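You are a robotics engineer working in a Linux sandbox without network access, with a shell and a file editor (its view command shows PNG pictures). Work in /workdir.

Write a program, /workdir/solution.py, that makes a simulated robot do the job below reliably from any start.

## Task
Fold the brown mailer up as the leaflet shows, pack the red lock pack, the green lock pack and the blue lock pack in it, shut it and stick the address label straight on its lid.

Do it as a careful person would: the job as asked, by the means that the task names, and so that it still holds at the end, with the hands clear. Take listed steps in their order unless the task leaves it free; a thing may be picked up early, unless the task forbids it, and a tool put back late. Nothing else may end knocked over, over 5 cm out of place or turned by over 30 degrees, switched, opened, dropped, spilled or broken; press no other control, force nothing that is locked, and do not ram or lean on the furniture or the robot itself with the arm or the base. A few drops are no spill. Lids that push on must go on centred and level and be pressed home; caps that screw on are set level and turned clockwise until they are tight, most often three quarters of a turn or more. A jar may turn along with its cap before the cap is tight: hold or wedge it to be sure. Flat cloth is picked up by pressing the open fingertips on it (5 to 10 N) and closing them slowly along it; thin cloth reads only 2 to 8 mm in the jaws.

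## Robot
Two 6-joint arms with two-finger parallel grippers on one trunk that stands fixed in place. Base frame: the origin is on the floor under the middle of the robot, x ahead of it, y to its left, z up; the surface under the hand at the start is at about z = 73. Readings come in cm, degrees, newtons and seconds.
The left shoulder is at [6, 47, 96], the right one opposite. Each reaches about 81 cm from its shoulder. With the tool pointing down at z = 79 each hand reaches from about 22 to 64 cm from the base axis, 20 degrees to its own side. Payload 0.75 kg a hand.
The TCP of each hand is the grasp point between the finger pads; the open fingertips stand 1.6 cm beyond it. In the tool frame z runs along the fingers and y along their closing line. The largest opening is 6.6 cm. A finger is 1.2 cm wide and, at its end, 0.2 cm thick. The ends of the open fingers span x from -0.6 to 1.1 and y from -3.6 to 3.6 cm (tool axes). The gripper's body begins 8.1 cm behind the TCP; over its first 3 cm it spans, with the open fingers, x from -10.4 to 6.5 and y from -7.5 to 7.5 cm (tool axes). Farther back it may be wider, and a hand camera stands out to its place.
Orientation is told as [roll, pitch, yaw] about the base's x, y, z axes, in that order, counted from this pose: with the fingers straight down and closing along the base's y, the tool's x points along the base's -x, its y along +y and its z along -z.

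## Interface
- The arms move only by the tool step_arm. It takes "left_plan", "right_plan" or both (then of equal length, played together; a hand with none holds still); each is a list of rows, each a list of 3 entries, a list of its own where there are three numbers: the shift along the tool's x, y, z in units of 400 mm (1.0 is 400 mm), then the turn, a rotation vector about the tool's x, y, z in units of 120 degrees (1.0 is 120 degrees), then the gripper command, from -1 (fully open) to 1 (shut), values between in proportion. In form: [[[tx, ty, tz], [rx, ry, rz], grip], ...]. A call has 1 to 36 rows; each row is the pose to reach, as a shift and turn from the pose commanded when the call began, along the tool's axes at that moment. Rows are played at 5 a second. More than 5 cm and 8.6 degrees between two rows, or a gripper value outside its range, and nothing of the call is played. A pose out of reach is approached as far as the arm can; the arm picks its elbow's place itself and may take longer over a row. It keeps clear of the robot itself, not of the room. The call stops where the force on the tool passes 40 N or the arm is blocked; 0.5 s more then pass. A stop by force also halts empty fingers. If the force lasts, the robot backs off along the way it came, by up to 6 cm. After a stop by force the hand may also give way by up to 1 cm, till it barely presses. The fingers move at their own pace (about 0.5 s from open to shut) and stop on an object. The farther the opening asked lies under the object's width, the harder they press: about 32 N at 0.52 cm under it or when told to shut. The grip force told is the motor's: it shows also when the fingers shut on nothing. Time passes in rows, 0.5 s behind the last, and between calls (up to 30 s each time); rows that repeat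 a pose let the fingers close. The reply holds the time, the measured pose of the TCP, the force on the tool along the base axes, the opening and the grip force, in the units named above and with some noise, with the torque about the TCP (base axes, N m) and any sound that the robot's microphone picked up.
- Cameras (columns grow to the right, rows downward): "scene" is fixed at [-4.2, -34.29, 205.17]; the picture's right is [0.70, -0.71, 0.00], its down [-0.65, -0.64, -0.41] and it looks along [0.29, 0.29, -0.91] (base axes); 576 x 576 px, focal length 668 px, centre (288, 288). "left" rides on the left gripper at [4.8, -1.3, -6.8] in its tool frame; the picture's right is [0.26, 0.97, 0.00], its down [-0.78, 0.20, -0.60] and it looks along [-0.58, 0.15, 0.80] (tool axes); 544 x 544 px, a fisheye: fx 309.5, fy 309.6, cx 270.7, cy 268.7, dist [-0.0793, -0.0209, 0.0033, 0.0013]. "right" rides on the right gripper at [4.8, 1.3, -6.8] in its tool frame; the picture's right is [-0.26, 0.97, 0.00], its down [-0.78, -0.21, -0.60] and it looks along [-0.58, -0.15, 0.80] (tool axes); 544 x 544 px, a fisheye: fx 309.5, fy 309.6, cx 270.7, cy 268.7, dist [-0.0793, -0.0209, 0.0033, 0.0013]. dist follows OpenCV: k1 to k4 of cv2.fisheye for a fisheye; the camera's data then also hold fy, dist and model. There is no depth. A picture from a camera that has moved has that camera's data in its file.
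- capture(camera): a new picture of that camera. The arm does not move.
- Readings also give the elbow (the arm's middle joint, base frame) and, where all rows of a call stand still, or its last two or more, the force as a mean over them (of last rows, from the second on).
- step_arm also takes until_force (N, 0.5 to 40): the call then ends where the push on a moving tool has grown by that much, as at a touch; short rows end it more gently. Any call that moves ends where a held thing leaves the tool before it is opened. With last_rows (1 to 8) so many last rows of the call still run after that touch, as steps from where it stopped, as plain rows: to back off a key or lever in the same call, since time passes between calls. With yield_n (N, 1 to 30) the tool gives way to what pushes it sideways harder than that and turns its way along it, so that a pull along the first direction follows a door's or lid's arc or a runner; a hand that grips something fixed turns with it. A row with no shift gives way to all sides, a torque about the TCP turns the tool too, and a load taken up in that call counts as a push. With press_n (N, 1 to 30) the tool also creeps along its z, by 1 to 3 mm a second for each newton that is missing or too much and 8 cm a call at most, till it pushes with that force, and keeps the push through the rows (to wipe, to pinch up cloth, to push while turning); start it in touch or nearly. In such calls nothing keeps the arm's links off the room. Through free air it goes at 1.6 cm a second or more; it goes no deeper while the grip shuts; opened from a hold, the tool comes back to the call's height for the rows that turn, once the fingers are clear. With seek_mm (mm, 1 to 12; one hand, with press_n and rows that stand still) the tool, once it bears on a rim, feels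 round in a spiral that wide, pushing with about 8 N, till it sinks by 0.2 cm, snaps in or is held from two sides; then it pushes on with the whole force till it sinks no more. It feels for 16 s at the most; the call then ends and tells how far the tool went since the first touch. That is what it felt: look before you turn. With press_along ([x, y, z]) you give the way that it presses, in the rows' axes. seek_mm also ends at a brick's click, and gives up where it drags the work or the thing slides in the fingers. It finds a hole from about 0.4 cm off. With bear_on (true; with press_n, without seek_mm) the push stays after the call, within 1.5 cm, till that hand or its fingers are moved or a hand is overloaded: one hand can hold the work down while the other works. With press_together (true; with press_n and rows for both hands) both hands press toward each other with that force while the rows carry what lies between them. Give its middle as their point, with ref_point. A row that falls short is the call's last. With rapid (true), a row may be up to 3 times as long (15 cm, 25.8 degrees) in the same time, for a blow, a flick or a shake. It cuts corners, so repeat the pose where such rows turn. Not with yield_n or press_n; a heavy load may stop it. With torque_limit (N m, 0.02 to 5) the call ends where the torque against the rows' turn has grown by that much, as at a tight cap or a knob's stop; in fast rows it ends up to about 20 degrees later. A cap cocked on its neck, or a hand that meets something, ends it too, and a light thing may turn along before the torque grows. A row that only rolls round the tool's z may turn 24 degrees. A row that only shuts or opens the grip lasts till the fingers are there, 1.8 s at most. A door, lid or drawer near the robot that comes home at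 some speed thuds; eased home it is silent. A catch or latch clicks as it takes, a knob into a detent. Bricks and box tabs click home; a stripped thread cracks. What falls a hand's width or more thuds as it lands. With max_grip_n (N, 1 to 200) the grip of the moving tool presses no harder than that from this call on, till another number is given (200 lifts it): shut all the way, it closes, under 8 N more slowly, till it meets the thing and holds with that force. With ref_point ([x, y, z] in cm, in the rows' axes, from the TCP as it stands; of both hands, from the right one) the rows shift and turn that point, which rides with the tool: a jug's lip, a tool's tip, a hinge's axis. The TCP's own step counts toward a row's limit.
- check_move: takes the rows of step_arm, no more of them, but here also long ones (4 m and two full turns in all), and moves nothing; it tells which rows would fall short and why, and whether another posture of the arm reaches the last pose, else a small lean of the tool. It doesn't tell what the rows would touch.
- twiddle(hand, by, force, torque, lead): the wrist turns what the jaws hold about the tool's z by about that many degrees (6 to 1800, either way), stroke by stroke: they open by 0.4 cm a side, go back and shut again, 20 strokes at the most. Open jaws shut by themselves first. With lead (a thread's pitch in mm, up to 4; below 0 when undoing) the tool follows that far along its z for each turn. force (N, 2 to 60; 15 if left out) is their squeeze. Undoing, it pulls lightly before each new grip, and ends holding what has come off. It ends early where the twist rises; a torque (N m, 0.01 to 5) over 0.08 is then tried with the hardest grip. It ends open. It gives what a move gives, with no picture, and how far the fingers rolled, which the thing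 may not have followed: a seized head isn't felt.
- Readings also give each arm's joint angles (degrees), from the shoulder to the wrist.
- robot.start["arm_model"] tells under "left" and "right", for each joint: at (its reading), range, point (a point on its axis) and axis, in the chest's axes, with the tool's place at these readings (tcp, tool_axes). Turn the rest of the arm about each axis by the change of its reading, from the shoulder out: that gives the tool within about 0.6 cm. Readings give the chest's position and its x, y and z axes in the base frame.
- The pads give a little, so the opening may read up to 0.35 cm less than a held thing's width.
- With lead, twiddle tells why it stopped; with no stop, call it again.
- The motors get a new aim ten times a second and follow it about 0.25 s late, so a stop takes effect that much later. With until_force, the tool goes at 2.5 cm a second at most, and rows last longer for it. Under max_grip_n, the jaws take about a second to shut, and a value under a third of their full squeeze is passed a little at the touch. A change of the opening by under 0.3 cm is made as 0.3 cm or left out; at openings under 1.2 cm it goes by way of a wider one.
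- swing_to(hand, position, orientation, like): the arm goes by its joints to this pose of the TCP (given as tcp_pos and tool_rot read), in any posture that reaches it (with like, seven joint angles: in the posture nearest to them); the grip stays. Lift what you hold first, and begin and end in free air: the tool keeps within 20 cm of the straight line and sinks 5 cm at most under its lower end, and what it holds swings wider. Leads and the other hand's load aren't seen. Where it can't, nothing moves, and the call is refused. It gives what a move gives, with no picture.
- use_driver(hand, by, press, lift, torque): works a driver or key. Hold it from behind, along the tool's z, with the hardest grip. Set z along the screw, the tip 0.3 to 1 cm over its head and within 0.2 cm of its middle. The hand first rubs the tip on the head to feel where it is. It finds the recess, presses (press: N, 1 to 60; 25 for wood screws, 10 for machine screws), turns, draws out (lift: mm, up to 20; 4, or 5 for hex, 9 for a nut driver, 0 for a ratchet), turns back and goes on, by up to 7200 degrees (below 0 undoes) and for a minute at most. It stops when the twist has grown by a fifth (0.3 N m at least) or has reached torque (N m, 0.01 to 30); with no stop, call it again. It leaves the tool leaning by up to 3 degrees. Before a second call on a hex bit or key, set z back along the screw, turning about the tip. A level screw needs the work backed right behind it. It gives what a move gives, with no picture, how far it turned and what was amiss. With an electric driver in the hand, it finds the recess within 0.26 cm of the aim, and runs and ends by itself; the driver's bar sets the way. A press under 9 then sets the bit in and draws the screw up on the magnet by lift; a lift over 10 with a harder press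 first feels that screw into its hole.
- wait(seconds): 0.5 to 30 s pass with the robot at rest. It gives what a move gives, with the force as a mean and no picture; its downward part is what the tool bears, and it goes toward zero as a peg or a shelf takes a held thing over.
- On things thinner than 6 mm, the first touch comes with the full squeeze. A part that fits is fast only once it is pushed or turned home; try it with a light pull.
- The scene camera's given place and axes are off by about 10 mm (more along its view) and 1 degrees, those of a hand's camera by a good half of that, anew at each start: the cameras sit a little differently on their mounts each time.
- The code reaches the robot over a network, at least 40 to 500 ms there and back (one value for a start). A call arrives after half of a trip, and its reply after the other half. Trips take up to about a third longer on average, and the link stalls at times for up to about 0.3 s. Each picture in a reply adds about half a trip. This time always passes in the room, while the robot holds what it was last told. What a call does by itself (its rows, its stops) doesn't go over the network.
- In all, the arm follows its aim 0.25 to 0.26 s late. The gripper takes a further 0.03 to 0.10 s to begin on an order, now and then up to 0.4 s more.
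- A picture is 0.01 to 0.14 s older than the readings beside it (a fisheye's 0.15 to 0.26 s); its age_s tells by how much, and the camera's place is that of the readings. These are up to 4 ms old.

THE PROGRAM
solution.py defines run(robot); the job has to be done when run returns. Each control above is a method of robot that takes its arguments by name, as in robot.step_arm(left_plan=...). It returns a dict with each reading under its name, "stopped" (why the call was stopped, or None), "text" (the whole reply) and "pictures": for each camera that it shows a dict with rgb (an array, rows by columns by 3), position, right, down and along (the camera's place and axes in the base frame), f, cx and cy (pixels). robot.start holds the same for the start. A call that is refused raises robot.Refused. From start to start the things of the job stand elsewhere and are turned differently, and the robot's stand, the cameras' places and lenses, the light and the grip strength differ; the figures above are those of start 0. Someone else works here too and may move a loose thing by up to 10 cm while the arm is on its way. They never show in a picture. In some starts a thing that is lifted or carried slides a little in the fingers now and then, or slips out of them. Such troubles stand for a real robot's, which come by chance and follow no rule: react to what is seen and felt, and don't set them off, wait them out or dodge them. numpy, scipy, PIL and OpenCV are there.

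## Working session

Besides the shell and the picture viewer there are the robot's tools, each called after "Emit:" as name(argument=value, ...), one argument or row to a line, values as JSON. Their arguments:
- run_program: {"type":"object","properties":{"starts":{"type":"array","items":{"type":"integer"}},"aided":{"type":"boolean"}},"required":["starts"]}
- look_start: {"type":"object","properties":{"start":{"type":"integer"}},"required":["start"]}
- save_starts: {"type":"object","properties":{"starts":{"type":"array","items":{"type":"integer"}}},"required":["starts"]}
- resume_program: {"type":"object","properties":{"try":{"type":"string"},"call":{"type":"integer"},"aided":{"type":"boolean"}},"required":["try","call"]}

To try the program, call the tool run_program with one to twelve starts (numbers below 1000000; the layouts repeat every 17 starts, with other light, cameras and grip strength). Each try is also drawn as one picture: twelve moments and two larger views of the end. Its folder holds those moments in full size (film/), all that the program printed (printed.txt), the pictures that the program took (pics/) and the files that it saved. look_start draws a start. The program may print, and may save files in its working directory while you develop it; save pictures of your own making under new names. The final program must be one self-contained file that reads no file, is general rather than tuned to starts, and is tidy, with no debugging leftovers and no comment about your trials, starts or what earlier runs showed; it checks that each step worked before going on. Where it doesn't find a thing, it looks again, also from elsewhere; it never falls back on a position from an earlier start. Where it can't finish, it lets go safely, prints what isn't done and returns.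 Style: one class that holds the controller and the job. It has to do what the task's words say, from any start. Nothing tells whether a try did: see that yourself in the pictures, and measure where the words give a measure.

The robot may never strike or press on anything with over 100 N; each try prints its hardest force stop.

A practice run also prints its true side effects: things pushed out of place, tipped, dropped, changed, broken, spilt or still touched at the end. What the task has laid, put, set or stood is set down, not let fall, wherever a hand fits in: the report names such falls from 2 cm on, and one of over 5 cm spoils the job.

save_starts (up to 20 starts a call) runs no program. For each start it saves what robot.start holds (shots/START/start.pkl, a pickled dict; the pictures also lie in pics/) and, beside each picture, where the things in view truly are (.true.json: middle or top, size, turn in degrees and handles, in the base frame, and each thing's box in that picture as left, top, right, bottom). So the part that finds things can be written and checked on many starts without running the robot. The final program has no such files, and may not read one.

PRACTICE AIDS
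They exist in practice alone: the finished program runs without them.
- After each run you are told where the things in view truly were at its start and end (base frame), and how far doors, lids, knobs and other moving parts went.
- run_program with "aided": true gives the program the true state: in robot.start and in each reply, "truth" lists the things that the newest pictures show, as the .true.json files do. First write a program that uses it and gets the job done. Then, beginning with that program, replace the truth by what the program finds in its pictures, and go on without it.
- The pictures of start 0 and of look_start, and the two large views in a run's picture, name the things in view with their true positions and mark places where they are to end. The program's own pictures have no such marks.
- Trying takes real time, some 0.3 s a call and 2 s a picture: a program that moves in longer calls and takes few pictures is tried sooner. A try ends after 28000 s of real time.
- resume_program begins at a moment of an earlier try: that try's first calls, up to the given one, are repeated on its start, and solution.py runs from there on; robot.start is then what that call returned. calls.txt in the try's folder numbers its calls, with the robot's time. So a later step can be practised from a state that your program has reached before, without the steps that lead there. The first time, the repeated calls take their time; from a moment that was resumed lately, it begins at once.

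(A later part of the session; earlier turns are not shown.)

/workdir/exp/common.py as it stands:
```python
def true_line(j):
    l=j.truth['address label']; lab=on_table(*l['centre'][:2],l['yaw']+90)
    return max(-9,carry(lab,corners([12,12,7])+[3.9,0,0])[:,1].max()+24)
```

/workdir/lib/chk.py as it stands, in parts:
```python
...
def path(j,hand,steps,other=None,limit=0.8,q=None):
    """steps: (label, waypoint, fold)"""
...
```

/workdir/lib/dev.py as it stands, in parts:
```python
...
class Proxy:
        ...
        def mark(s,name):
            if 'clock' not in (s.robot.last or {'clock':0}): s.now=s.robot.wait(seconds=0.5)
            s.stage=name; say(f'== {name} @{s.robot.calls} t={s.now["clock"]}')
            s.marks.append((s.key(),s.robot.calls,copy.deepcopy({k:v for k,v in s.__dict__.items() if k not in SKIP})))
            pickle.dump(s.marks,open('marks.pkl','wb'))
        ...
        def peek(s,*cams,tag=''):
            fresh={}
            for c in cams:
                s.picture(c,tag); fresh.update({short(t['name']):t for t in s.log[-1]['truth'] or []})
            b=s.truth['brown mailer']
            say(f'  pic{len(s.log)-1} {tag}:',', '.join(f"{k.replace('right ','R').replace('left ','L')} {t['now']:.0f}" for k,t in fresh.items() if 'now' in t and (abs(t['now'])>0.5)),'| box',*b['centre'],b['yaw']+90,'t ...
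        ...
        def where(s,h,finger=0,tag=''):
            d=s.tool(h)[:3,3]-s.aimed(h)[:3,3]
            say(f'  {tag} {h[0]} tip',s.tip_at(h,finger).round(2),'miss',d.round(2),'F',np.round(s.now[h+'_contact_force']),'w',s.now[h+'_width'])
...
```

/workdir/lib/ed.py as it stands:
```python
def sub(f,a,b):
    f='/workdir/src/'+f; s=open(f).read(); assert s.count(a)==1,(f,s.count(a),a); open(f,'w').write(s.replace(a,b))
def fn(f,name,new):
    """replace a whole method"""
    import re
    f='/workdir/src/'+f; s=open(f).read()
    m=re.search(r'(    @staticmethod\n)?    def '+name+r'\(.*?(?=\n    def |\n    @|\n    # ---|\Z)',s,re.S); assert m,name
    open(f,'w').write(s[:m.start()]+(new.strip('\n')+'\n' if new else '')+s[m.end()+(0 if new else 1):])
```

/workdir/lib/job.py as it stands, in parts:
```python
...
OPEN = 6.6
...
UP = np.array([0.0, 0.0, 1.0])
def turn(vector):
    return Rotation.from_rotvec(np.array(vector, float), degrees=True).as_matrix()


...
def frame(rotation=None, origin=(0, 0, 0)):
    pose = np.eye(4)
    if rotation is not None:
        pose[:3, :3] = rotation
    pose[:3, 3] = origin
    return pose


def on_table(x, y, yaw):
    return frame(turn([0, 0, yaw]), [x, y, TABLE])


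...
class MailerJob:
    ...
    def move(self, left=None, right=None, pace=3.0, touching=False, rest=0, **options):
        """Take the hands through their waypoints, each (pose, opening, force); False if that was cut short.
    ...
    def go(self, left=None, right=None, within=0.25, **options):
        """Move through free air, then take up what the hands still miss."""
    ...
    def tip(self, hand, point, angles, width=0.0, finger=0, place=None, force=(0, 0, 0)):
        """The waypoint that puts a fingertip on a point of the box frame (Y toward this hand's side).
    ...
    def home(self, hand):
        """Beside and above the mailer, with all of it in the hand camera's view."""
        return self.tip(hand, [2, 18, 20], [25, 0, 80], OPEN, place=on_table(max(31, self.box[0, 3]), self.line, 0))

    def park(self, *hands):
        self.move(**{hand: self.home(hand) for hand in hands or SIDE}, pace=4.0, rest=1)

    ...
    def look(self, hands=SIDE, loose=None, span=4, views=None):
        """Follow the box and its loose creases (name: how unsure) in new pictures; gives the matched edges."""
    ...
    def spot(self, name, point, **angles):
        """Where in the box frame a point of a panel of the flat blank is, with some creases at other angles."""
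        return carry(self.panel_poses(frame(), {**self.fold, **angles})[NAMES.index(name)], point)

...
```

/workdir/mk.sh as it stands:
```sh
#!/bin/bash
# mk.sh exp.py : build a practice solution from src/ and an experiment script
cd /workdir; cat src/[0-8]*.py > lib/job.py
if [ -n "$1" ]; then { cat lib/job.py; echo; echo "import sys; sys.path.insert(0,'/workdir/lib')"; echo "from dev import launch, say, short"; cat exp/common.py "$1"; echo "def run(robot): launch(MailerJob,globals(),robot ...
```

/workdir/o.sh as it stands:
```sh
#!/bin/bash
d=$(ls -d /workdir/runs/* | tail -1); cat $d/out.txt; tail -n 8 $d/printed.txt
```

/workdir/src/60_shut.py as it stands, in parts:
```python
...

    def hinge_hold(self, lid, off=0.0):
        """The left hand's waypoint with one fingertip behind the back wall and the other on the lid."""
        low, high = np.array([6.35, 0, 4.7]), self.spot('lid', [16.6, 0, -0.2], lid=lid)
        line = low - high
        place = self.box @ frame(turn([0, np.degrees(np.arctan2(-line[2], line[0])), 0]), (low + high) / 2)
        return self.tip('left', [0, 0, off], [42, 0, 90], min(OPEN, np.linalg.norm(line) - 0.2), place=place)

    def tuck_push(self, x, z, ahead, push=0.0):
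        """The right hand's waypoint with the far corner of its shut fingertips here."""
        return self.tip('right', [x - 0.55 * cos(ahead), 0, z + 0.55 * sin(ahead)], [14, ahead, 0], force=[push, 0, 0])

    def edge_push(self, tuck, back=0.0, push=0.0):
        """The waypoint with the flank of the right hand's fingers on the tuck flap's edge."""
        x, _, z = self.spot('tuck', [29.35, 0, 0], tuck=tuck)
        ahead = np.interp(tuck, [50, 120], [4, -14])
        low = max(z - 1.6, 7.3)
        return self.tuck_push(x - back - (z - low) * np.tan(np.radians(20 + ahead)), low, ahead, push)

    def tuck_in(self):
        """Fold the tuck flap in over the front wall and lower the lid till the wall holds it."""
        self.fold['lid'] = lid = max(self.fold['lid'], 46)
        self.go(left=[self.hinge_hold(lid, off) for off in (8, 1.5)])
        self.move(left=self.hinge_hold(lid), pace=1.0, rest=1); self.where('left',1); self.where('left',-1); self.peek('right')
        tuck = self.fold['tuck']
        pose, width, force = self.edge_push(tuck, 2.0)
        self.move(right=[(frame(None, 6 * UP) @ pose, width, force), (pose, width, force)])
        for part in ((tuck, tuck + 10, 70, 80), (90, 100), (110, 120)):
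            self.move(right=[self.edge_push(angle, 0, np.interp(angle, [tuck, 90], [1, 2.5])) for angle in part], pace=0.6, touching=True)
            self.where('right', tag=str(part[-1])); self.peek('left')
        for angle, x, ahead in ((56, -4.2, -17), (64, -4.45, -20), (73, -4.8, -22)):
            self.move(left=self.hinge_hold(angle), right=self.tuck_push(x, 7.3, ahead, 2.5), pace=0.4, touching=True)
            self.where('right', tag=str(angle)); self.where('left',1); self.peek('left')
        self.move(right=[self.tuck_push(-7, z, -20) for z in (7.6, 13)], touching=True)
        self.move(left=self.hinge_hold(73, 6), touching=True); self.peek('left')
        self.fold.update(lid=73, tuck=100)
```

View /workdir/tmp/a.png

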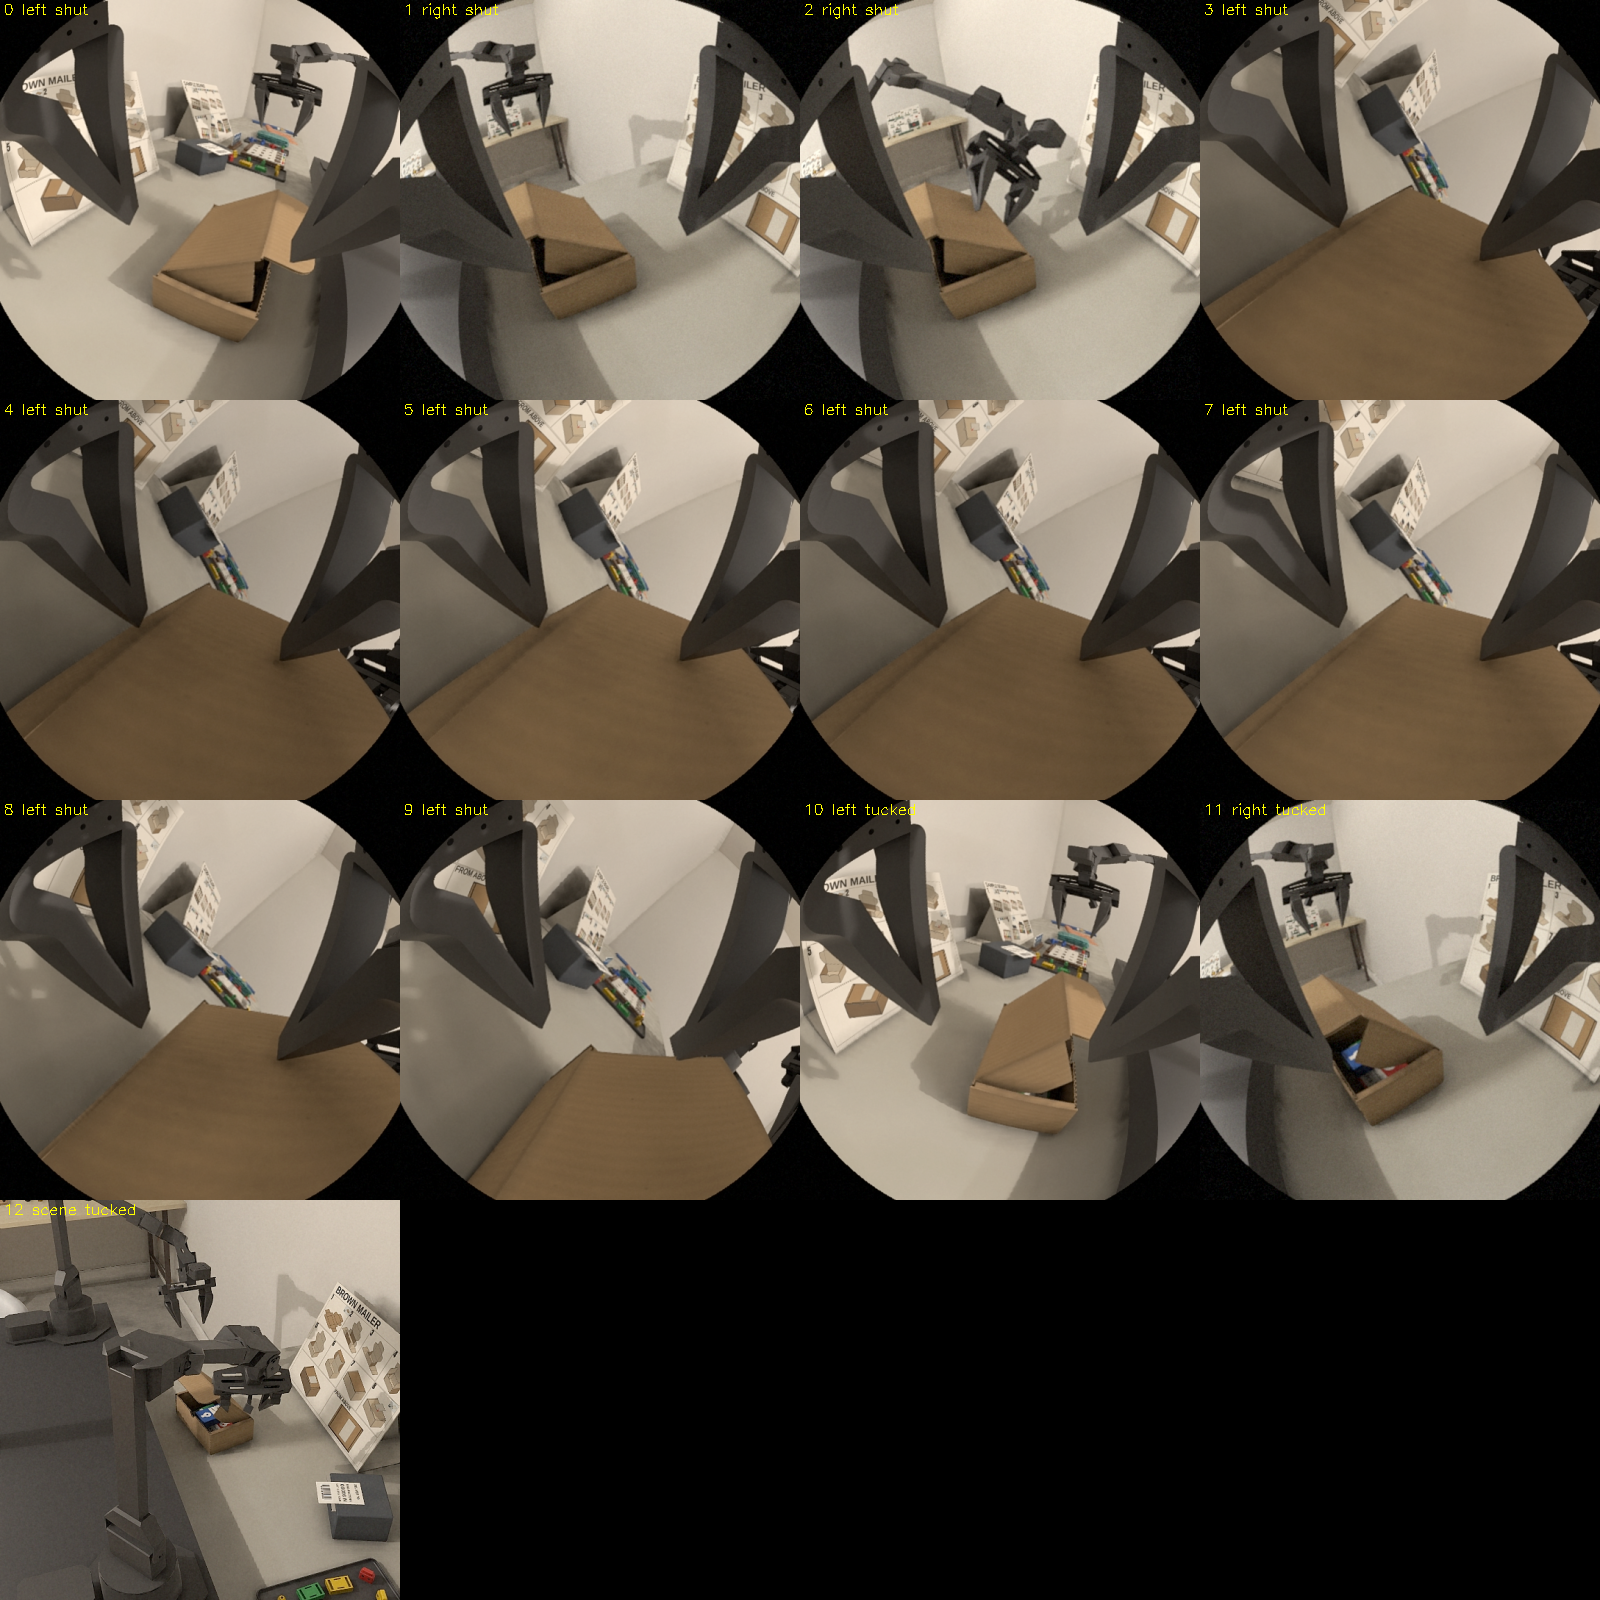

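```bash
cd /workdir; cat lib/ed.py; python3 - <<'EOF'
import sys; sys.path.insert(0,'lib')
from ed import *
f='src/60_shut.py'
fn(f,'hinge_hold','''    def hinge_hold(self, lid, off=0.0, press=0.0):
        """The left hand's waypoint with one fingertip behind the back wall and the other on the lid."""
        low, high = np.array([6.35, 0, 4.7]), self.spot('lid', [16.6, 0, -0.2], lid=lid)
        line = low - high
        place = self.box @ frame(turn([0, np.degrees(np.arctan2(-line[2], line[0])), 0]), (low + high) / 2)
        return self.tip('left', [0, 0.9 * off, off], [42, 0, 90], min(OPEN, np.linalg.norm(line) - 0.2), place=place,
                        force=-press * UP)
''')
fn(f,'edge_push','''    def edge_push(self, tuck, back=0.0, push=0.0):
        """The waypoint with the flank of the right hand's fingers on the tuck flap's edge."""
        x, _, z = self.spot('tuck', [29.35, 0, 0], tuck=tuck)
        below = np.interp(tuck, [80, 110], [1.7, 1.0])
        return self.tuck_push(x - back - 0.25 * below, z - below, np.interp(tuck, [50, 110], [4, -2]), push)

    def face_push(self, lid, tuck, press=0.0):
        """The waypoint with the right hand's fingertips on the tuck flap, just over its edge."""
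        x, _, z = self.spot('tuck', [28.0, 0, 0], lid=lid, tuck=tuck)
        pose, width, force = self.tuck_push(x, z, np.interp(lid, [48, 66], [-3, -15]), 2.5)
        return pose, width, force - press * UP
''')
fn(f,'tuck_in','''    def tuck_in(self):
        """Fold the tuck flap in over the front wall and lower the lid till the wall holds it."""
        self.fold['lid'] = lid = max(self.fold['lid'], 46)
        self.go(left=[self.hinge_hold(lid, off) for off in (5, 1.2)])
        self.move(left=self.hinge_hold(lid), pace=1.0, rest=1); self.where('left',1); self.where('left',-1)
        tuck = self.fold['tuck']
        pose, width, force = self.edge_push(tuck, 2.0)
        self.move(right=[(frame(None, 6 * UP) @ pose, width, force), (pose, width, force)])
        self.move(right=[self.edge_push(angle, 0, np.interp(angle, [tuck, 90], [1, 2.5])) for angle in np.linspace(tuck, 106, 7)],
                  pace=0.6, touching=True)
        self.where('right'); self.peek('left')
        self.move(right=self.face_push(lid - 2, 111), pace=0.5, touching=True)
        self.where('right'); self.peek('left')
        for angle in (lid + 66) / 2, 66:
            self.move(left=self.hinge_hold(angle, 0, 5), right=self.face_push(angle, 111, 1), pace=0.4, touching=True)
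            self.where('right', tag=str(angle)); self.where('left',1); self.peek('left')
        self.move(left=self.hinge_hold(76, 0, 8), right=self.tuck_push(-7, 7.6, -15), pace=0.5, touching=True)
        self.where('left',1); self.peek('left','right')
        self.fold.update(lid=76, tuck=100)

    def press_lid(self):
        """Press the lid home."""
        def at(x, z, press=0):
            return self.tip('right', [x, 0, z], [14, -8, 0], force=-press * UP)

        self.move(right=[at(-8, 13), at(-3.6, 12), at(-3.6, 9.5)], touching=True)
        self.move(left=self.hinge_hold(76, 5), right=at(-3.9, 8, 4), touching=True); self.peek('left')
        self.move(right=at(-4, 6.5, 14), pace=0.5, touching=True, rest=8); self.where('right'); self.peek('left')
        self.move(right=[at(-4, 7), at(-4, 14)], touching=True)
        self.fold.update(lid=90, tuck=90)
''')
EOF
cat > exp/e42.py <<'EOF'
def script(j):
    j.fold.update(lid=50,tuck=45); j.box=on_table(33,3,0)
    j.look(loose={'lid':8,'tuck':8},span=0)
    j.tuck_in(); j.mark('tucked')
    j.press_lid()
    j.park(); j.peek('left','right','scene'); j.mark('tucked2')
EOF
./mk.sh exp/e42.py
```

```text
def sub(f,a,b):
    f='/workdir/src/'+f; s=open(f).read(); assert s.count(a)==1,(f,s.count(a),a); open(f,'w').write(s.replace(a,b))
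def fn(f,name,new):
    """replace a whole method"""
    import re
    f='/workdir/src/'+f; s=open(f).read()
    m=re.search(r'(    @staticmethod\n)?    def '+name+r'\(.*?(?=\n    def |\n    @|\n    # ---|\Z)',s,re.S); assert m,name
    open(f,'w').write(s[:m.start()]+(new.strip('\n')+'\n' if new else '')+s[m.end()+(0 if new else 1):])Traceback (most recent call last):
  File "<stdin>", line 4, in <module>
  File "/workdir/lib/ed.py", line 6, in fn
    f='/workdir/src/'+f; s=open(f).read()
                           ~~~~^^^
FileNotFoundError: [Errno 2] No such file or directory: '/workdir/src/src/60_shut.py'
```

Emit:
resume_program(
  try="077_start4",
  call=480,
  aided=true,
)

```text
start 4: the program ran to its end; ended at 1019 s after 22 calls; force stops 0; side effects: none; picture: runs/079_start4/film.png
truly, at the start (base frame, cm): brown mailer middle [28.7, -3.6, 73.1], turned -103.0 degrees; red lock pack middle [26.3, 26.7, 74.0], turned -96.0 degrees; brown mailer inside top [29.1, -3.6, 73.3], turned -103.0 degrees; green lock pack middle [37.5, 25.1, 74.0], turned 89.0 degrees; blue lock pack middle [45.9, 14.7, 74.0], turned -88.0 degrees; address label middle [49.5, -35.0, 80.5], turned -111.0 degrees; brown mailer left inner wall middle [33.1, 15.4, 73.1], turned to 0.0 degrees (shut 90.0, open 0.0); brown mailer left wall top middle [32.3, 12.0, 73.1], turned to 0.0 degrees (shut 90.0, open 0.0); brown mailer left back ear middle [40.0, 5.7, 73.1], turned to 0.0 degrees (shut 90.0, open 0.0); brown mailer left outer wall middle [31.5, 8.6, 73.1], turned to -0.0 degrees (shut 90.0, open 0.0); brown mailer right back ear middle [34.7, -16.9, 73.1], turned to 0.0 degrees (shut 90.0, open 0.0); brown mailer left lid wing middle [48.6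, 2.6, 73.1], turned to 0.0 degrees (shut 90.0, open 0.0); brown mailer right outer wall middle [25.8, -15.7, 73.1], turned to -0.0 degrees (shut 90.0, open 0.0); brown mailer right wall top middle [25.0, -19.1, 73.1], turned to 0.0 degrees (shut 90.0, open 0.0); brown mailer back wall middle [37.5, -5.6, 73.1], turned to -0.0 degrees (shut 90.0, open 0.0); brown mailer right inner wall middle [24.3, -22.5, 73.1], turned to 0.0 degrees (shut 90.0, open 0.0)
truly, at the end (base frame, cm): brown mailer middle [33.3, 3.0, 73.1], turned -88.0 degrees; red lock pack middle [33.3, 0.0, 74.3], turned -87.0 degrees; brown mailer inside top [33.7, 3.0, 73.3], turned -88.0 degrees; green lock pack middle [32.9, 6.4, 74.3], turned -86.0 degrees; blue lock pack middle [33.1, 3.3, 76.3], turned 94.0 degrees; address label middle [49.5, -35.0, 80.5], turned -111.0 degrees; brown mailer tuck flap middle [28.2, 2.9, 87.3], turned to 50.7 degrees (shut 90.0, open 0.0); brown mailer lid middle [35.0, 3.1, 83.5], turned to 44.7 degrees (shut 90.0, open 0.0); brown mailer back wall middle [39.1, 3.2, 76.3], turned to 90.4 degrees (shut 90.0, open 0.0); brown mailer left lid wing middle [33.1, 11.1, 81.9], turned to 93.7 degrees (shut 90.0, open 0.0); brown mailer front wall middle [27.4, 2.8, 76.3], turned to 90.6 degrees (shut 90.0, open 0.0); brown mailer right lid wing middle [33.7, -4.6, 81.9], turned to 102.9 degrees (shut 90.0, open 0.0); brown mailer left wall top middle [32.9, 12.0, 79.5], turned to 80.9 degrees (shut 90.0, open 0.0); brown mailer right wall top middle [33.6, -6.0, 79.5], turned to 81.8 degrees (shut 90.0, open 0.0); brown mailer left inner wall middle [32.9, 11.7, 76.5], turned to 98.3 degrees (shut 90.0, open 0.0); brown mailer left outer wall middle [32.9, 12.4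, 76.3], turned to 89.6 degrees (shut 90.0, open 0.0)
truly, parts that move: brown mailer left inner wall turns from 90 (shut) to 0 (open) degrees: 0 at the start, 0 to 98.3 on the way, 98.3 at the end; brown mailer left wall top turns from 90 (shut) to 0 (open) degrees: 0 at the start, 0 to 80.9 on the way, 80.9 at the end; brown mailer left back ear turns from 90 (shut) to 0 (open) degrees: 0 at the start, 0 to 0 on the way, 0 at the end; brown mailer left outer wall turns from 90 (shut) to 0 (open) degrees: -0 at the start, -0 to 89.6 on the way, 89.6 at the end; brown mailer right back ear turns from 90 (shut) to 0 (open) degrees: 0 at the start, 0 to 0 on the way, 0 at the end; brown mailer left lid wing turns from 90 (shut) to 0 (open) degrees: 0 at the start, 0 to 93.8 on the way, 93.7 at the end; brown mailer right outer wall turns from 90 (shut) to 0 (open) degrees: -0 at the start, -0 to 89.6 on the way, 89.6 at the end; brown mailer right wall top turns from 90 (shut) to 0 (open) degrees: 0 at the start, 0 to 81.8 on the way, 81.8 at the end
```

```bash
cd /workdir; ./o.sh; python3 lib/view.py - "range(len(L)-8,len(L))" 4 400
```

```text
resumed 0.02 077_start4 shut
  look1 [33.2  3.2] -0.1 err [ 0.2  0.2 -0.1] good 516/618 lid 53/52 tuck 43/43
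   l tip [2.76 0.08 9.3 ] miss [ 0.1   0.11 -0.04] F [13. -8. -6.] w 5.68
   l tip [6.43 0.12 4.7 ] miss [ 0.1   0.11 -0.04] F [13. -8. -6.] w 5.68
  pic2 : lid 52, back 91, Lwing 94, Ltop 81, Linner 98, Rwing 103, Louter 90, Rtop 82, front 91, tuck 43, Router 90 | box 32.9 3.0 73.1 0.0 tilt 0
  80 r tip [-8.23  0.1   7.94] miss [ 0.28 -0.09 -0.11] F [-0.  3.  4.] w 0.0
  pic3 : tuck 83, lid 51, back 91, front 91, Lwing 94, Linner 98, Rwing 103, Rtop 82, Router 90 | box 33.0 3.0 73.1 1.0 tilt 0
  100 r tip [-6.56  0.37  6.97] miss [ 0.18 -0.36 -0.24] F [-4. -6.  2.] w 0.0
  pic4 : tuck 98, lid 51, back 91, front 91, Lwing 94, Rwing 103, Linner 98, Rtop 82, Router 90 | box 33.2 2.9 73.1 3.0 tilt 0
  120 r tip [-4.7   0.15  6.81] miss [-0.   -0.15 -0.35] F [ -6. -12.   2.] w 0.0
  pic5 : tuck 114, lid 48, back 90, front 91, Lwing 94, Rwing 103, Rtop 82, Linner 98, Router 90 | box 33.3 3.0 73.1 2.0 tilt 0
  56 r tip [-4.48  0.18  6.69] miss [ 0.25 -0.17 -0.45] F [ 4. 12. -7.] w 0.0
   l tip [3.33 0.24 9.71] miss [0.85 0.3  0.52] F [14. -7. -4.] w 5.71
  pic6 : tuck 114, lid 48, front 91, back 90, Lwing 94, Rwing 103, Rtop 82, Linner 98, Router 90 | box 33.4 3.0 73.1 2.0 tilt 0
   ?495 {'r platform': 0.1}
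  64 r tip [-4.72  0.24  6.7 ] miss [ 0.25 -0.23 -0.41] F [ 2. 10. -6.] w 0.0
   l tip [3.26 0.21 9.7 ] miss [1.17 0.29 0.99] F [13. -6.  1.] w 5.71
  pic7 : tuck 110, lid 49, front 91, back 90, Lwing 94, Rwing 103, Rtop 82, Linner 98, Router 90 | box 33.4 3.0 73.1 2.0 tilt 0
   ?497 {'r platform': 0.6}
  73 r tip [-5.11  0.22  6.62] miss [ 0.21 -0.21 -0.47] F [ 1. 12. -6.] w 0.0
   l tip [3.17 0.18 9.61] miss [1.35 0.28 1.54] F [10. -5.  4.] w 5.47
  pic8 : tuck 107, lid 50, front 91, back 90, Lwing 94, Rwing 103, Rtop 82, Linner 98, Router 90 | box 33.4 3.0 73.1 2.0 tilt 0
  pic9 : tuck 51, lid 45, back 90, front 91, Rwing 103, Rtop 82, Linner 98, Router 90 | box 33.3 3.0 73.1 2.0 tilt 0
== tucked @502 t=1019.3
Traceback (most recent call last):
  File "/workdir/lib/dev.py", line 93, in launch
    try: script(j)
         ~~~~~~^^^
  File "solution.py", line 1283, in script
    j.press_lid()
    ^^^^^^^^^^^
AttributeError: 'Dev' object has no attribute 'press_lid'

end @502 t=1019.3
```

View /workdir/tmp/a.png

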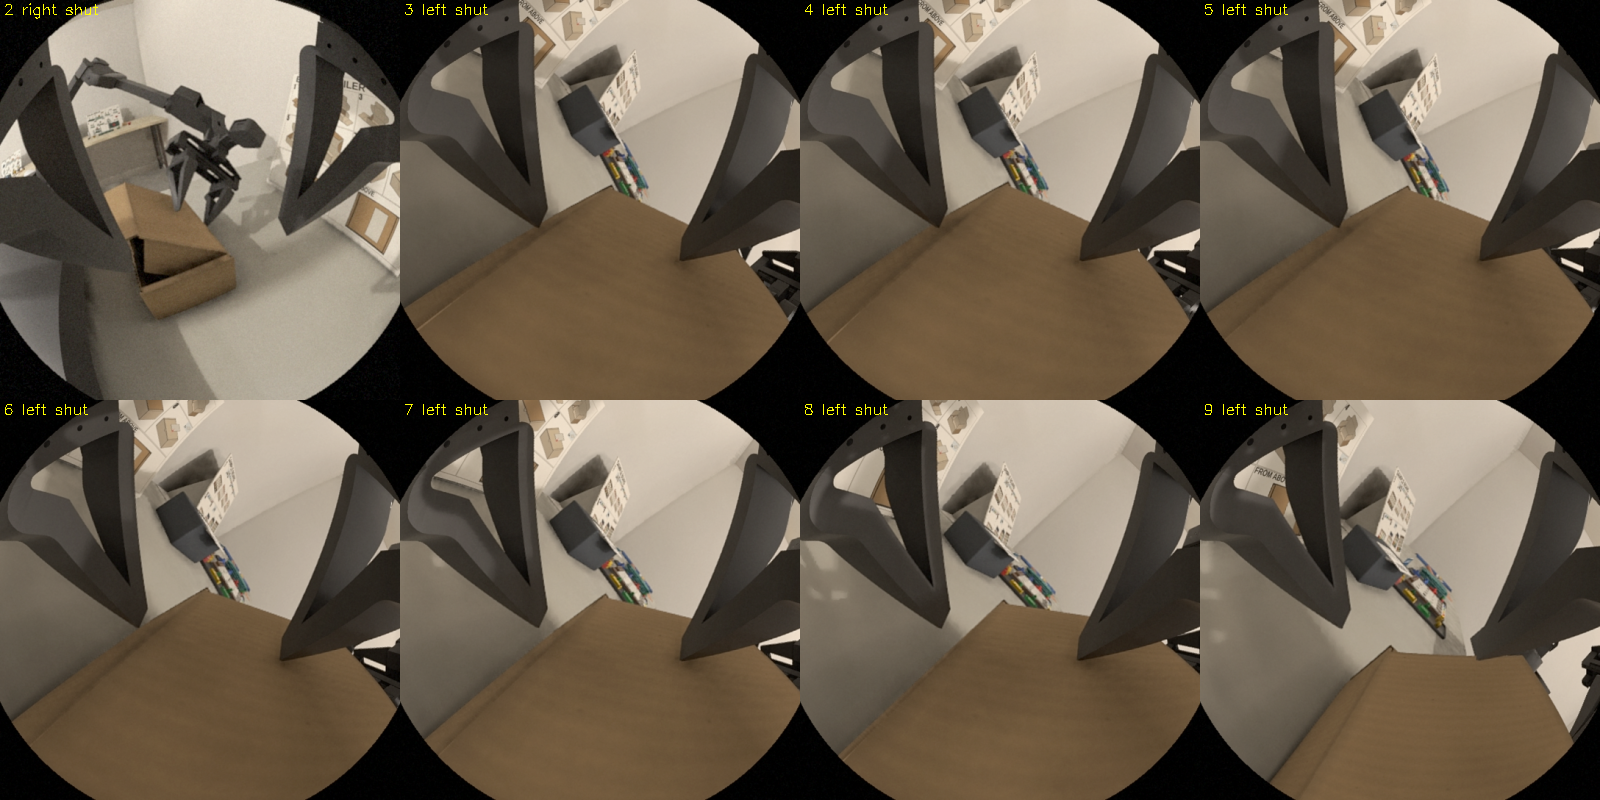

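```bash
cd /workdir; sed -i "s#f='/workdir/src/'+f;#f='/workdir/src/'+f.split('/')[-1];#" lib/ed.py; python3 - <<'EOF'
import sys; sys.path.insert(0,'lib')
from ed import *
f='60_shut.py'
fn(f,'hinge_hold','''    def hinge_hold(self, lid, off=0.0, press=0.0):
        """The left hand's waypoint with one fingertip behind the back wall and the other on the lid."""
        low, high = np.array([6.35, 0, 4.7]), self.spot('lid', [16.6, 0, -0.2], lid=lid)
        line = low - high
        place = self.box @ frame(turn([0, np.degrees(np.arctan2(-line[2], line[0])), 0]), (low + high) / 2)
        return self.tip('left', [0, 0.9 * off, off], [42, 0, 90], min(OPEN, np.linalg.norm(line) - 0.2), place=place,
                        force=-press * UP)
''')
fn(f,'edge_push','''    def edge_push(self, tuck, back=0.0, push=0.0):
        """The waypoint with the flank of the right hand's fingers on the tuck flap's edge."""
        x, _, z = self.spot('tuck', [29.35, 0, 0], tuck=tuck)
        below = np.interp(tuck, [80, 110], [1.7, 1.0])
        return self.tuck_push(x - back - 0.25 * below, z - below, np.interp(tuck, [50, 110], [4, -2]), push)

    def face_push(self, lid, tuck, press=0.0):
        """The waypoint with the right hand's fingertips on the tuck flap, just over its edge."""
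        x, _, z = self.spot('tuck', [28.0, 0, 0], lid=lid, tuck=tuck)
        pose, width, force = self.tuck_push(x, z, np.interp(lid, [48, 66], [-3, -15]), 2.5)
        return pose, width, force - press * UP
''')
fn(f,'tuck_in','''    def tuck_in(self):
        """Fold the tuck flap in over the front wall and lower the lid till the wall holds it."""
        self.fold['lid'] = lid = max(self.fold['lid'], 46)
        self.go(left=[self.hinge_hold(lid, off) for off in (5, 1.2)])
        self.move(left=self.hinge_hold(lid), pace=1.0, rest=1); self.where('left',1); self.where('left',-1)
        tuck = self.fold['tuck']
        pose, width, force = self.edge_push(tuck, 2.0)
        self.move(right=[(frame(None, 6 * UP) @ pose, width, force), (pose, width, force)])
        self.move(right=[self.edge_push(angle, 0, np.interp(angle, [tuck, 90], [1, 2.5])) for angle in np.linspace(tuck, 106, 7)],
                  pace=0.6, touching=True)
        self.where('right'); self.peek('left')
        self.move(right=self.face_push(lid - 2, 111), pace=0.5, touching=True)
        self.where('right'); self.peek('left')
        for angle in (lid + 66) / 2, 66:
            self.move(left=self.hinge_hold(angle, 0, 5), right=self.face_push(angle, 111, 1), pace=0.4, touching=True)
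            self.where('right', tag=str(angle)); self.where('left',1); self.peek('left')
        self.move(left=self.hinge_hold(76, 0, 8), right=self.tuck_push(-7, 7.6, -15), pace=0.5, touching=True)
        self.where('left',1); self.peek('left','right')
        self.fold.update(lid=76, tuck=100)

    def press_lid(self):
        """Press the lid home."""
        def at(x, z, press=0):
            return self.tip('right', [x, 0, z], [14, -8, 0], force=-press * UP)

        self.move(right=[at(-8, 13), at(-3.6, 12), at(-3.6, 9.5)], touching=True)
        self.move(left=self.hinge_hold(76, 5), right=at(-3.9, 8, 4), touching=True); self.peek('left')
        self.move(right=at(-4, 6.5, 14), pace=0.5, touching=True, rest=8); self.where('right'); self.peek('left')
        self.move(right=[at(-4, 7), at(-4, 14)], touching=True)
        self.fold.update(lid=90, tuck=90)
''')
EOF
./mk.sh exp/e42.py; grep -c press_lid solution.py
```

```text
2
```

Emit:
resume_program(
  try="077_start4",
  call=480,
  aided=true,
)

```text
start 4: the program ran to its end; ended at 1034 s after 30 calls; force stops 0; side effects: none; picture: runs/080_start4/film.png
truly, at the start (base frame, cm): brown mailer middle [28.7, -3.6, 73.1], turned -103.0 degrees; red lock pack middle [26.3, 26.7, 74.0], turned -96.0 degrees; brown mailer inside top [29.1, -3.6, 73.3], turned -103.0 degrees; green lock pack middle [37.5, 25.1, 74.0], turned 89.0 degrees; blue lock pack middle [45.9, 14.7, 74.0], turned -88.0 degrees; address label middle [49.5, -35.0, 80.5], turned -111.0 degrees; brown mailer left inner wall middle [33.1, 15.4, 73.1], turned to 0.0 degrees (shut 90.0, open 0.0); brown mailer left wall top middle [32.3, 12.0, 73.1], turned to 0.0 degrees (shut 90.0, open 0.0); brown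 mailer left back ear middle [40.0, 5.7, 73.1], turned to 0.0 degrees (shut 90.0, open 0.0); brown mailer left outer wall middle [31.5, 8.6, 73.1], turned to -0.0 degrees (shut 90.0, open 0.0); brown mailer right back ear middle [34.7, -16.9, 73.1], turned to 0.0 degrees (shut 90.0, open 0.0); brown mailer left lid wing middle [48.6, 2.6, 73.1], turned to 0.0 degrees (shut 90.0, open 0.0); brown mailer right outer wall middle [25.8, -15.7, 73.1], turned to -0.0 degrees (shut 90.0, open 0.0); brown mailer right wall top middle [25.0, -19.1, 73.1], turned to 0.0 degrees (shut 90.0, open 0.0); brown mailer back wall middle [37.5, -5.6, 73.1], turned to -0.0 degrees (shut 90.0, open 0.0); brown mailer right inner wall middle [24.3, -22.5, 73.1], turned to 0.0 degrees (shut 90.0, open 0.0)
truly, at the end (base frame, cm): brown mailer middle [31.9, 2.8, 73.1], turned -91.0 degrees; red lock pack middle [31.7, -0.2, 74.3], turned -90.0 degrees; green lock pack middle [31.6, 6.3, 74.3], turned -89.0 degrees; blue lock pack middle [31.7, 3.0, 76.3], turned 91.0 degrees; address label middle [49.5, -35.0, 80.5], turned -111.0 degrees; brown mailer left lid wing middle [31.7, 10.8, 80.9], turned to 93.7 degrees (shut 90.0, open 0.0); brown mailer left wall top middle [32.0, 11.8, 79.5], turned to 81.1 degrees (shut 90.0, open 0.0); brown mailer right lid wing middle [31.5, -4.9, 80.9], turned to 102.9 degrees (shut 90.0, open 0.0); brown mailer right wall top middle [31.8, -6.3, 79.5], turned to 81.8 degrees (shut 90.0, open 0.0); brown mailer left outer wall middle [32.0, 12.1, 76.3], turned to 89.6 degrees (shut 90.0, open 0.0); brown mailer lid middle [33.0, 2.8, 82.7], turned to 54.0 degrees (shut 90.0, open 0.0); brown mailer tuck flap middle [25.6, 2.8, 85.4], turned to 47.8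 degrees (shut 90.0, open 0.0); brown mailer right outer wall middle [31.8, -6.6, 76.3], turned to 89.6 degrees (shut 90.0, open 0.0); brown mailer back wall middle [37.8, 2.7, 76.3], turned to 91.2 degrees (shut 90.0, open 0.0); brown mailer front wall middle [26.1, 2.8, 76.3], turned to 91.0 degrees (shut 90.0, open 0.0); label feeder middle [53.1, -36.4, 76.7], turned -111.0 degrees
truly, parts that move: brown mailer left inner wall turns from 90 (shut) to 0 (open) degrees: 0 at the start, 0 to 98.3 on the way, 98.1 at the end; brown mailer left wall top turns from 90 (shut) to 0 (open) degrees: 0 at the start, 0 to 81.1 on the way, 81.1 at the end; brown mailer left back ear turns from 90 (shut) to 0 (open) degrees: 0 at the start, 0 to 89.5 on the way, 89.5 at the end; brown mailer left outer wall turns from 90 (shut) to 0 (open) degrees: -0 at the start, -0 to 89.6 on the way, 89.6 at the end; brown mailer right back ear turns from 90 (shut) to 0 (open) degrees: 0 at the start, 0 to 0 on the way, 0 at the end; brown mailer left lid wing turns from 90 (shut) to 0 (open) degrees: 0 at the start, 0 to 93.8 on the way, 93.7 at the end; brown mailer right outer wall turns from 90 (shut) to 0 (open) degrees: -0 at the start, -0 to 89.6 on the way, 89.6 at the end; brown mailer right wall top turns from 90 (shut) to 0 (open) degrees: 0 at the start, 0 to 81.8 on the way, 81.8 at the end
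```

```bash
cd /workdir; ./o.sh; python3 lib/view.py - "range(len(L)-8,len(L))" 4 360
```

```text
resumed 0.02 077_start4 shut
  look1 [33.2  3.2] -0.1 err [ 0.2  0.2 -0.1] good 516/618 lid 53/52 tuck 43/43
   l tip [2.81 0.22 9.24] miss [ 0.15  0.23 -0.11] F [ 2. -0.  4.] w 5.68
   l tip [6.46 0.23 4.63] miss [ 0.15  0.23 -0.11] F [ 2. -0.  4.] w 5.68
   r tip [-6.4  -0.07  6.73] miss [-0.13  0.07 -0.36] F [ -9. -12.   2.] w 0.0
  pic2 : tuck 104, back 90, lid 53, front 91, Lwing 94, Rwing 103, Ltop 81, Linner 98, Rtop 82, Router 90 | box 33.0 3.1 73.1 -1.0 tilt 0
   r tip [-4.91 -0.18  9.7 ] miss [0.13 0.18 0.05] F [-3.  0. -6.] w 0.0
  pic3 : tuck 106, back 90, lid 56, front 91, Lwing 94, Ltop 81, Rwing 103, Linner 98, Rtop 82, Router 90 | box 33.2 3.0 73.2 1.0 tilt 0
  59.371510162052196 r tip [-5.38  0.    7.84] miss [ 0.03  0.   -0.15] F [-2.  2.  5.] w 0.0
   l tip [2.85 0.46 8.81] miss [ 0.53  0.52 -0.16] F [15. -6. -3.] w 5.68
  pic4 : tuck 104, back 90, lid 61, front 91, Lwing 94, Ltop 81, Rwing 103, Linner 98, Rtop 82, Router 90 | box 33.3 3.0 73.1 1.0 tilt 0
  66 r tip [-5.64 -0.02  6.49] miss [-0.12  0.03 -0.21] F [-2.  2.  4.] w 0.0
   l tip [2.73 0.46 8.81] miss [0.72 0.53 0.24] F [15. -4.  0.] w 5.68
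  pic5 : tuck 105, lid 61, back 91, front 91, Lwing 94, Ltop 81, Rwing 103, Linner 98, Rtop 82, Router 90 | box 33.3 3.0 73.1 1.0 tilt 0
   l tip [2.17 0.04 8.81] miss [0.45 0.09 0.91] F [11. -1.  8.] w 5.44
  pic7 : tuck 102, lid 61, back 91, front 88, Lwing 94, Ltop 81, Linner 98, Rwing 103, Rtop 82, Router 90, Louter 90, Lfront ear 90 | box 32.8 2.6 73.1 1.0 tilt 0
== tucked @499 t=1018.2
  pic8 : lid 84, tuck 61, front 89, Rwing 103, Rtop 82, Lwing 94, Ltop 81, back 91, Lback ear 90, Linner 98 | box 32.0 2.5 73.1 -1.0 tilt 0
   r tip [-3.77  0.05  6.65] miss [ 0.23 -0.05  0.15] F [ 0. -1. 25.] w 0.0
  pic9 : lid 87, front 91, tuck 30, Rwing 103, Rtop 82, Lwing 94, Ltop 81, back 91, Rinner 98, Linner 98, Lfront ear 90 | box 32.1 2.7 73.1 -1.0 tilt 0
  pic12 : Lwing 94, Ltop 81, Rwing 103, Rtop 82, Louter 90, Linner 98, lid 54, Lfront ear 90, tuck 48, Router 90, back 91, front 91 | box 31.9 2.8 73.1 -1.0 tilt 0
== tucked2 @510 t=1033.8
end @510 t=1033.8
```

View /workdir/tmp/a.png

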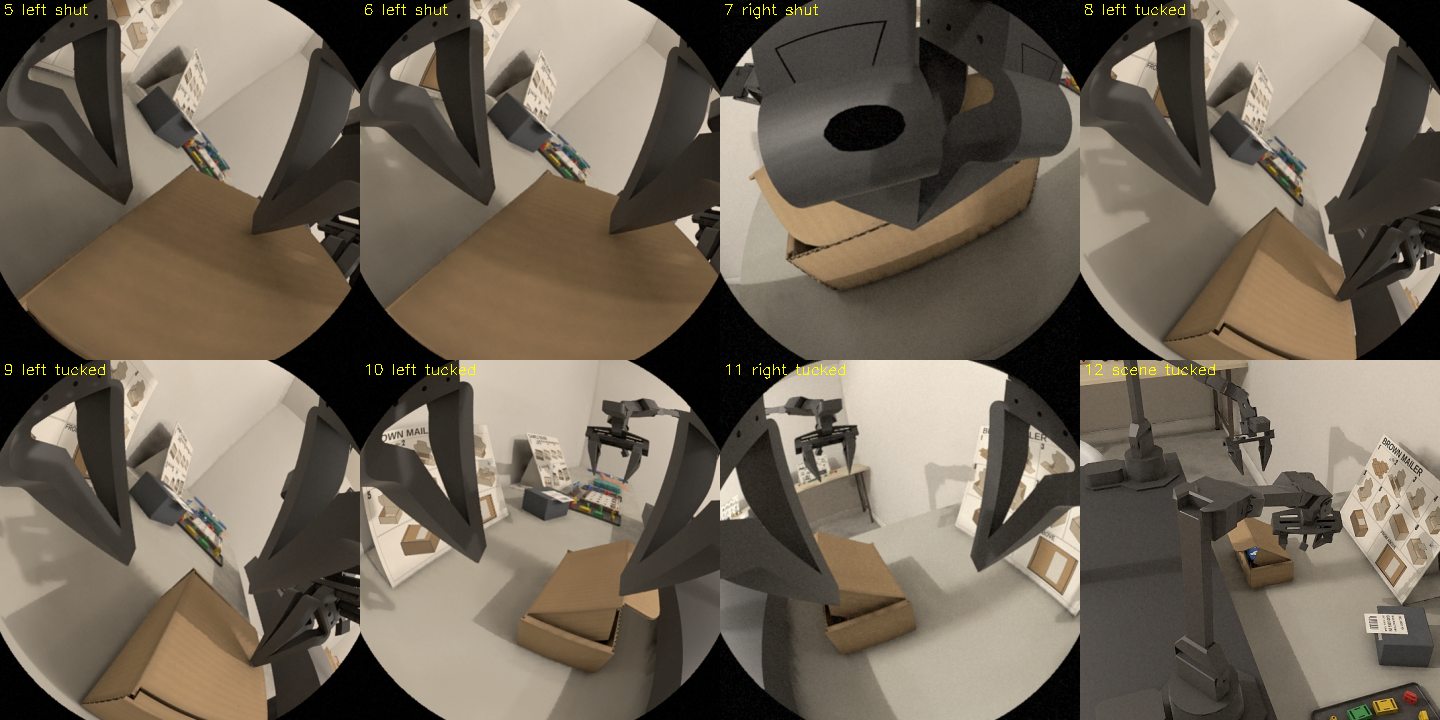

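```bash
cd /workdir; python3 - <<'EOF'
import sys; sys.path.insert(0,'lib')
from ed import *
f='60_shut.py'
sub(f,"self.face_push(lid - 2, 111)","self.face_push(lid, 122)")
sub(f,"self.face_push(angle, 111, 1)","self.face_push(angle, 122, 1)")
sub(f,"np.interp(lid, [48, 66], [-3, -15]), 2.5)","np.interp(lid, [48, 66], [-8, -19]), 3.0)")
sub(f,"(lid + 66) / 2, 66:","(lid + 66) / 2, 65:")
sub(f,"self.tuck_push(-7, 7.6, -15)","self.tuck_push(-6.5, 7.6, -17)")
EOF
./mk.sh exp/e42.py
```

```text
(no output)
```

Emit:
resume_program(
  try="077_start4",
  call=480,
  aided=true,
)

```text
start 4: the program ran to its end; ended at 1033 s after 29 calls; force stops 0; side effects: none; picture: runs/081_start4/film.png
truly, at the start (base frame, cm): brown mailer middle [28.7, -3.6, 73.1], turned -103.0 degrees; red lock pack middle [26.3, 26.7, 74.0], turned -96.0 degrees; brown mailer inside top [29.1, -3.6, 73.3], turned -103.0 degrees; green lock pack middle [37.5, 25.1, 74.0], turned 89.0 degrees; blue lock pack middle [45.9, 14.7, 74.0], turned -88.0 degrees; address label middle [49.5, -35.0, 80.5], turned -111.0 degrees; brown mailer left inner wall middle [33.1, 15.4, 73.1], turned to 0.0 degrees (shut 90.0, open 0.0); brown mailer left wall top middle [32.3, 12.0, 73.1], turned to 0.0 degrees (shut 90.0, open 0.0); brown mailer left back ear middle [40.0, 5.7, 73.1], turned to 0.0 degrees (shut 90.0, open 0.0); brown mailer left outer wall middle [31.5, 8.6, 73.1], turned to -0.0 degrees (shut 90.0, open 0.0); brown mailer right back ear middle [34.7, -16.9, 73.1], turned to 0.0 degrees (shut 90.0, open 0.0); brown mailer left lid wing middle [48.6, 2.6, 73.1], turned to 0.0 degrees (shut 90.0, open 0.0); brown mailer right outer wall middle [25.8, -15.7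, 73.1], turned to -0.0 degrees (shut 90.0, open 0.0); brown mailer right wall top middle [25.0, -19.1, 73.1], turned to 0.0 degrees (shut 90.0, open 0.0); brown mailer back wall middle [37.5, -5.6, 73.1], turned to -0.0 degrees (shut 90.0, open 0.0); brown mailer right inner wall middle [24.3, -22.5, 73.1], turned to 0.0 degrees (shut 90.0, open 0.0)
truly, at the end (base frame, cm): address label middle [49.5, -35.0, 80.5], turned -111.0 degrees; brown mailer left wall top middle [31.3, 11.7, 79.5], turned to 80.9 degrees (shut 90.0, open 0.0); brown mailer right wall top middle [32.1, -6.3, 79.5], turned to 81.8 degrees (shut 90.0, open 0.0); brown mailer left outer wall middle [31.3, 12.1, 76.3], turned to 89.6 degrees (shut 90.0, open 0.0); brown mailer left lid wing middle [31.5, 10.8, 76.9], turned to 93.7 degrees (shut 90.0, open 0.0); brown mailer left inner wall middle [31.3, 11.4, 76.5], turned to 98.3 degrees (shut 90.0, open 0.0); brown mailer right outer wall middle [32.1, -6.6, 76.3], turned to 89.6 degrees (shut 90.0, open 0.0); brown mailer right inner wall middle [32.0, -5.9, 76.4], turned to 97.5 degrees (shut 90.0, open 0.0); brown mailer right lid wing middle [32.1, -4.9, 76.9], turned to 102.9 degrees (shut 90.0, open 0.0); brown mailer lid middle [31.8, 2.7, 79.2], turned to 91.5 degrees (shut 90.0, open 0.0); brown mailer back wall middle [37.5, 3.0, 76.3], turned to 90.8 degrees (shut 90.0, open 0.0); brown mailer front wall middle [25.8, 2.5, 76.3], turned to 89.3 degrees (shut 90.0, open 0.0); label feeder middle [53.1, -36.4, 76.7], turned -111.0 degrees; green buckle middle [36.1, -50.6, 74.0], turned 2.0 degrees; yellow bell end middle [30.3, -50.6, 74.4], turned -89.0 degrees; mailer leaflet middle [69.8, -3.8, 86.9], turned -91.0 degrees
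truly, parts that move: brown mailer left inner wall turns from 90 (shut) to 0 (open) degrees: 0 at the start, 0 to 98.3 on the way, 98.3 at the end; brown mailer left wall top turns from 90 (shut) to 0 (open) degrees: 0 at the start, 0 to 80.9 on the way, 80.9 at the end; brown mailer left back ear turns from 90 (shut) to 0 (open) degrees: 0 at the start, 0 to 89.5 on the way, 89.5 at the end; brown mailer left outer wall turns from 90 (shut) to 0 (open) degrees: -0 at the start, -0 to 89.6 on the way, 89.6 at the end; brown mailer right back ear turns from 90 (shut) to 0 (open) degrees: 0 at the start, 0 to 0 on the way, 0 at the end; brown mailer left lid wing turns from 90 (shut) to 0 (open) degrees: 0 at the start, 0 to 93.8 on the way, 93.7 at the end; brown mailer right outer wall turns from 90 (shut) to 0 (open) degrees: -0 at the start, -0 to 89.6 on the way, 89.6 at the end; brown mailer right wall top turns from 90 (shut) to 0 (open) degrees: 0 at the start, 0 to 81.8 on the way, 81.8 at the end
```

```bash
cd /workdir; ./o.sh; python3 lib/view.py - "range(len(L)-6,len(L))" 3 400
```

```text
resumed 0.02 077_start4 shut
  look1 [33.2  3.2] -0.1 err [ 0.2  0.2 -0.1] good 516/618 lid 53/52 tuck 43/43
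   l tip [2.78 0.04 9.27] miss [ 0.13  0.06 -0.07] F [1. 1. 4.] w 5.68
   l tip [6.44 0.07 4.67] miss [ 0.13  0.06 -0.07] F [1. 1. 4.] w 5.68
   r tip [-6.46  0.04  6.95] miss [-0.2  -0.04 -0.14] F [ -8. -10.   2.] w 0.0
  pic2 : tuck 103, back 90, lid 52, front 91, Lwing 94, Rwing 103, Linner 98, Rtop 82, Router 90 | box 33.1 3.1 73.2 -1.0 tilt 0
   r tip [-4.7   0.17  8.12] miss [-0.34 -0.15 -0.91] F [ 2. 16. -8.] w 0.0
  pic3 : tuck 114, lid 43, back 90, front 91, Rwing 103, Lwing 94, Rtop 82, Linner 98, Router 90 | box 33.1 3.1 73.2 0.0 tilt 0
  59.36933544553126 r tip [-4.81  0.09  7.22] miss [-0.22 -0.08 -0.64] F [-3.  2.  2.] w 0.0
   l tip [3.2  0.26 9.59] miss [0.86 0.34 0.57] F [17. -7. -0.] w 5.68
  pic4 : tuck 115, lid 48, back 90, front 91, Rwing 103, Lwing 94, Rtop 82, Linner 98, Router 90 | box 33.0 3.2 73.1 0.0 tilt 0
  65 r tip [-4.94  0.14  6.28] miss [-0.26 -0.13 -0.56] F [-3.  3.  3.] w 0.0
   l tip [2.83 0.23 9.32] miss [0.76 0.32 0.65] F [14. -7.  0.] w 5.68
  pic5 : tuck 115, front 91, lid 52, back 91, Rwing 103, Lwing 94, Rtop 82, Linner 98, Router 90 | box 33.0 3.2 73.1 1.0 tilt 0
   ?495 {'r platform': 0.1}
   l tip [ 0.98 -0.04  7.63] miss [-0.72 -0.09 -0.26] F [11. -6. -2.] w 5.41
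  pic7 : tuck 100, back 91, lid 77, front 90, Lwing 94, Linner 98, Rwing 103, Rtop 82, Router 90, Ltop 81, Louter 90, Rinner 98 | box 32.2 2.9 73.1 2.0 tilt 0
== tucked @498 t=1016.7
  pic8 : lid 83, tuck 96, front 90, Rwing 103, Rtop 82, Lwing 94, Rinner 98, Ltop 81, back 91, Router 90, Lback ear 90 | box 31.9 3.0 73.1 2.0 tilt 0
   r tip [-3.89  0.75  6.05] miss [ 0.11 -0.72 -0.44] F [-0. -2. 22.] w 0.0
  pic9 : lid 92, tuck 88, front 89, Rwing 103, Rtop 82, Rinner 98, back 91, Lwing 94, Router 90, Ltop 81 | box 31.7 2.7 73.1 2.0 tilt 0
  pic12 : Ltop 81, Rtop 82, Louter 90, Lwing 94, Linner 98, Router 90, Rinner 98, Rwing 103, lid 92, back 91, front 89 | box 31.7 2.7 73.1 2.0 tilt 0
== tucked2 @509 t=1032.5
end @509 t=1032.5
```

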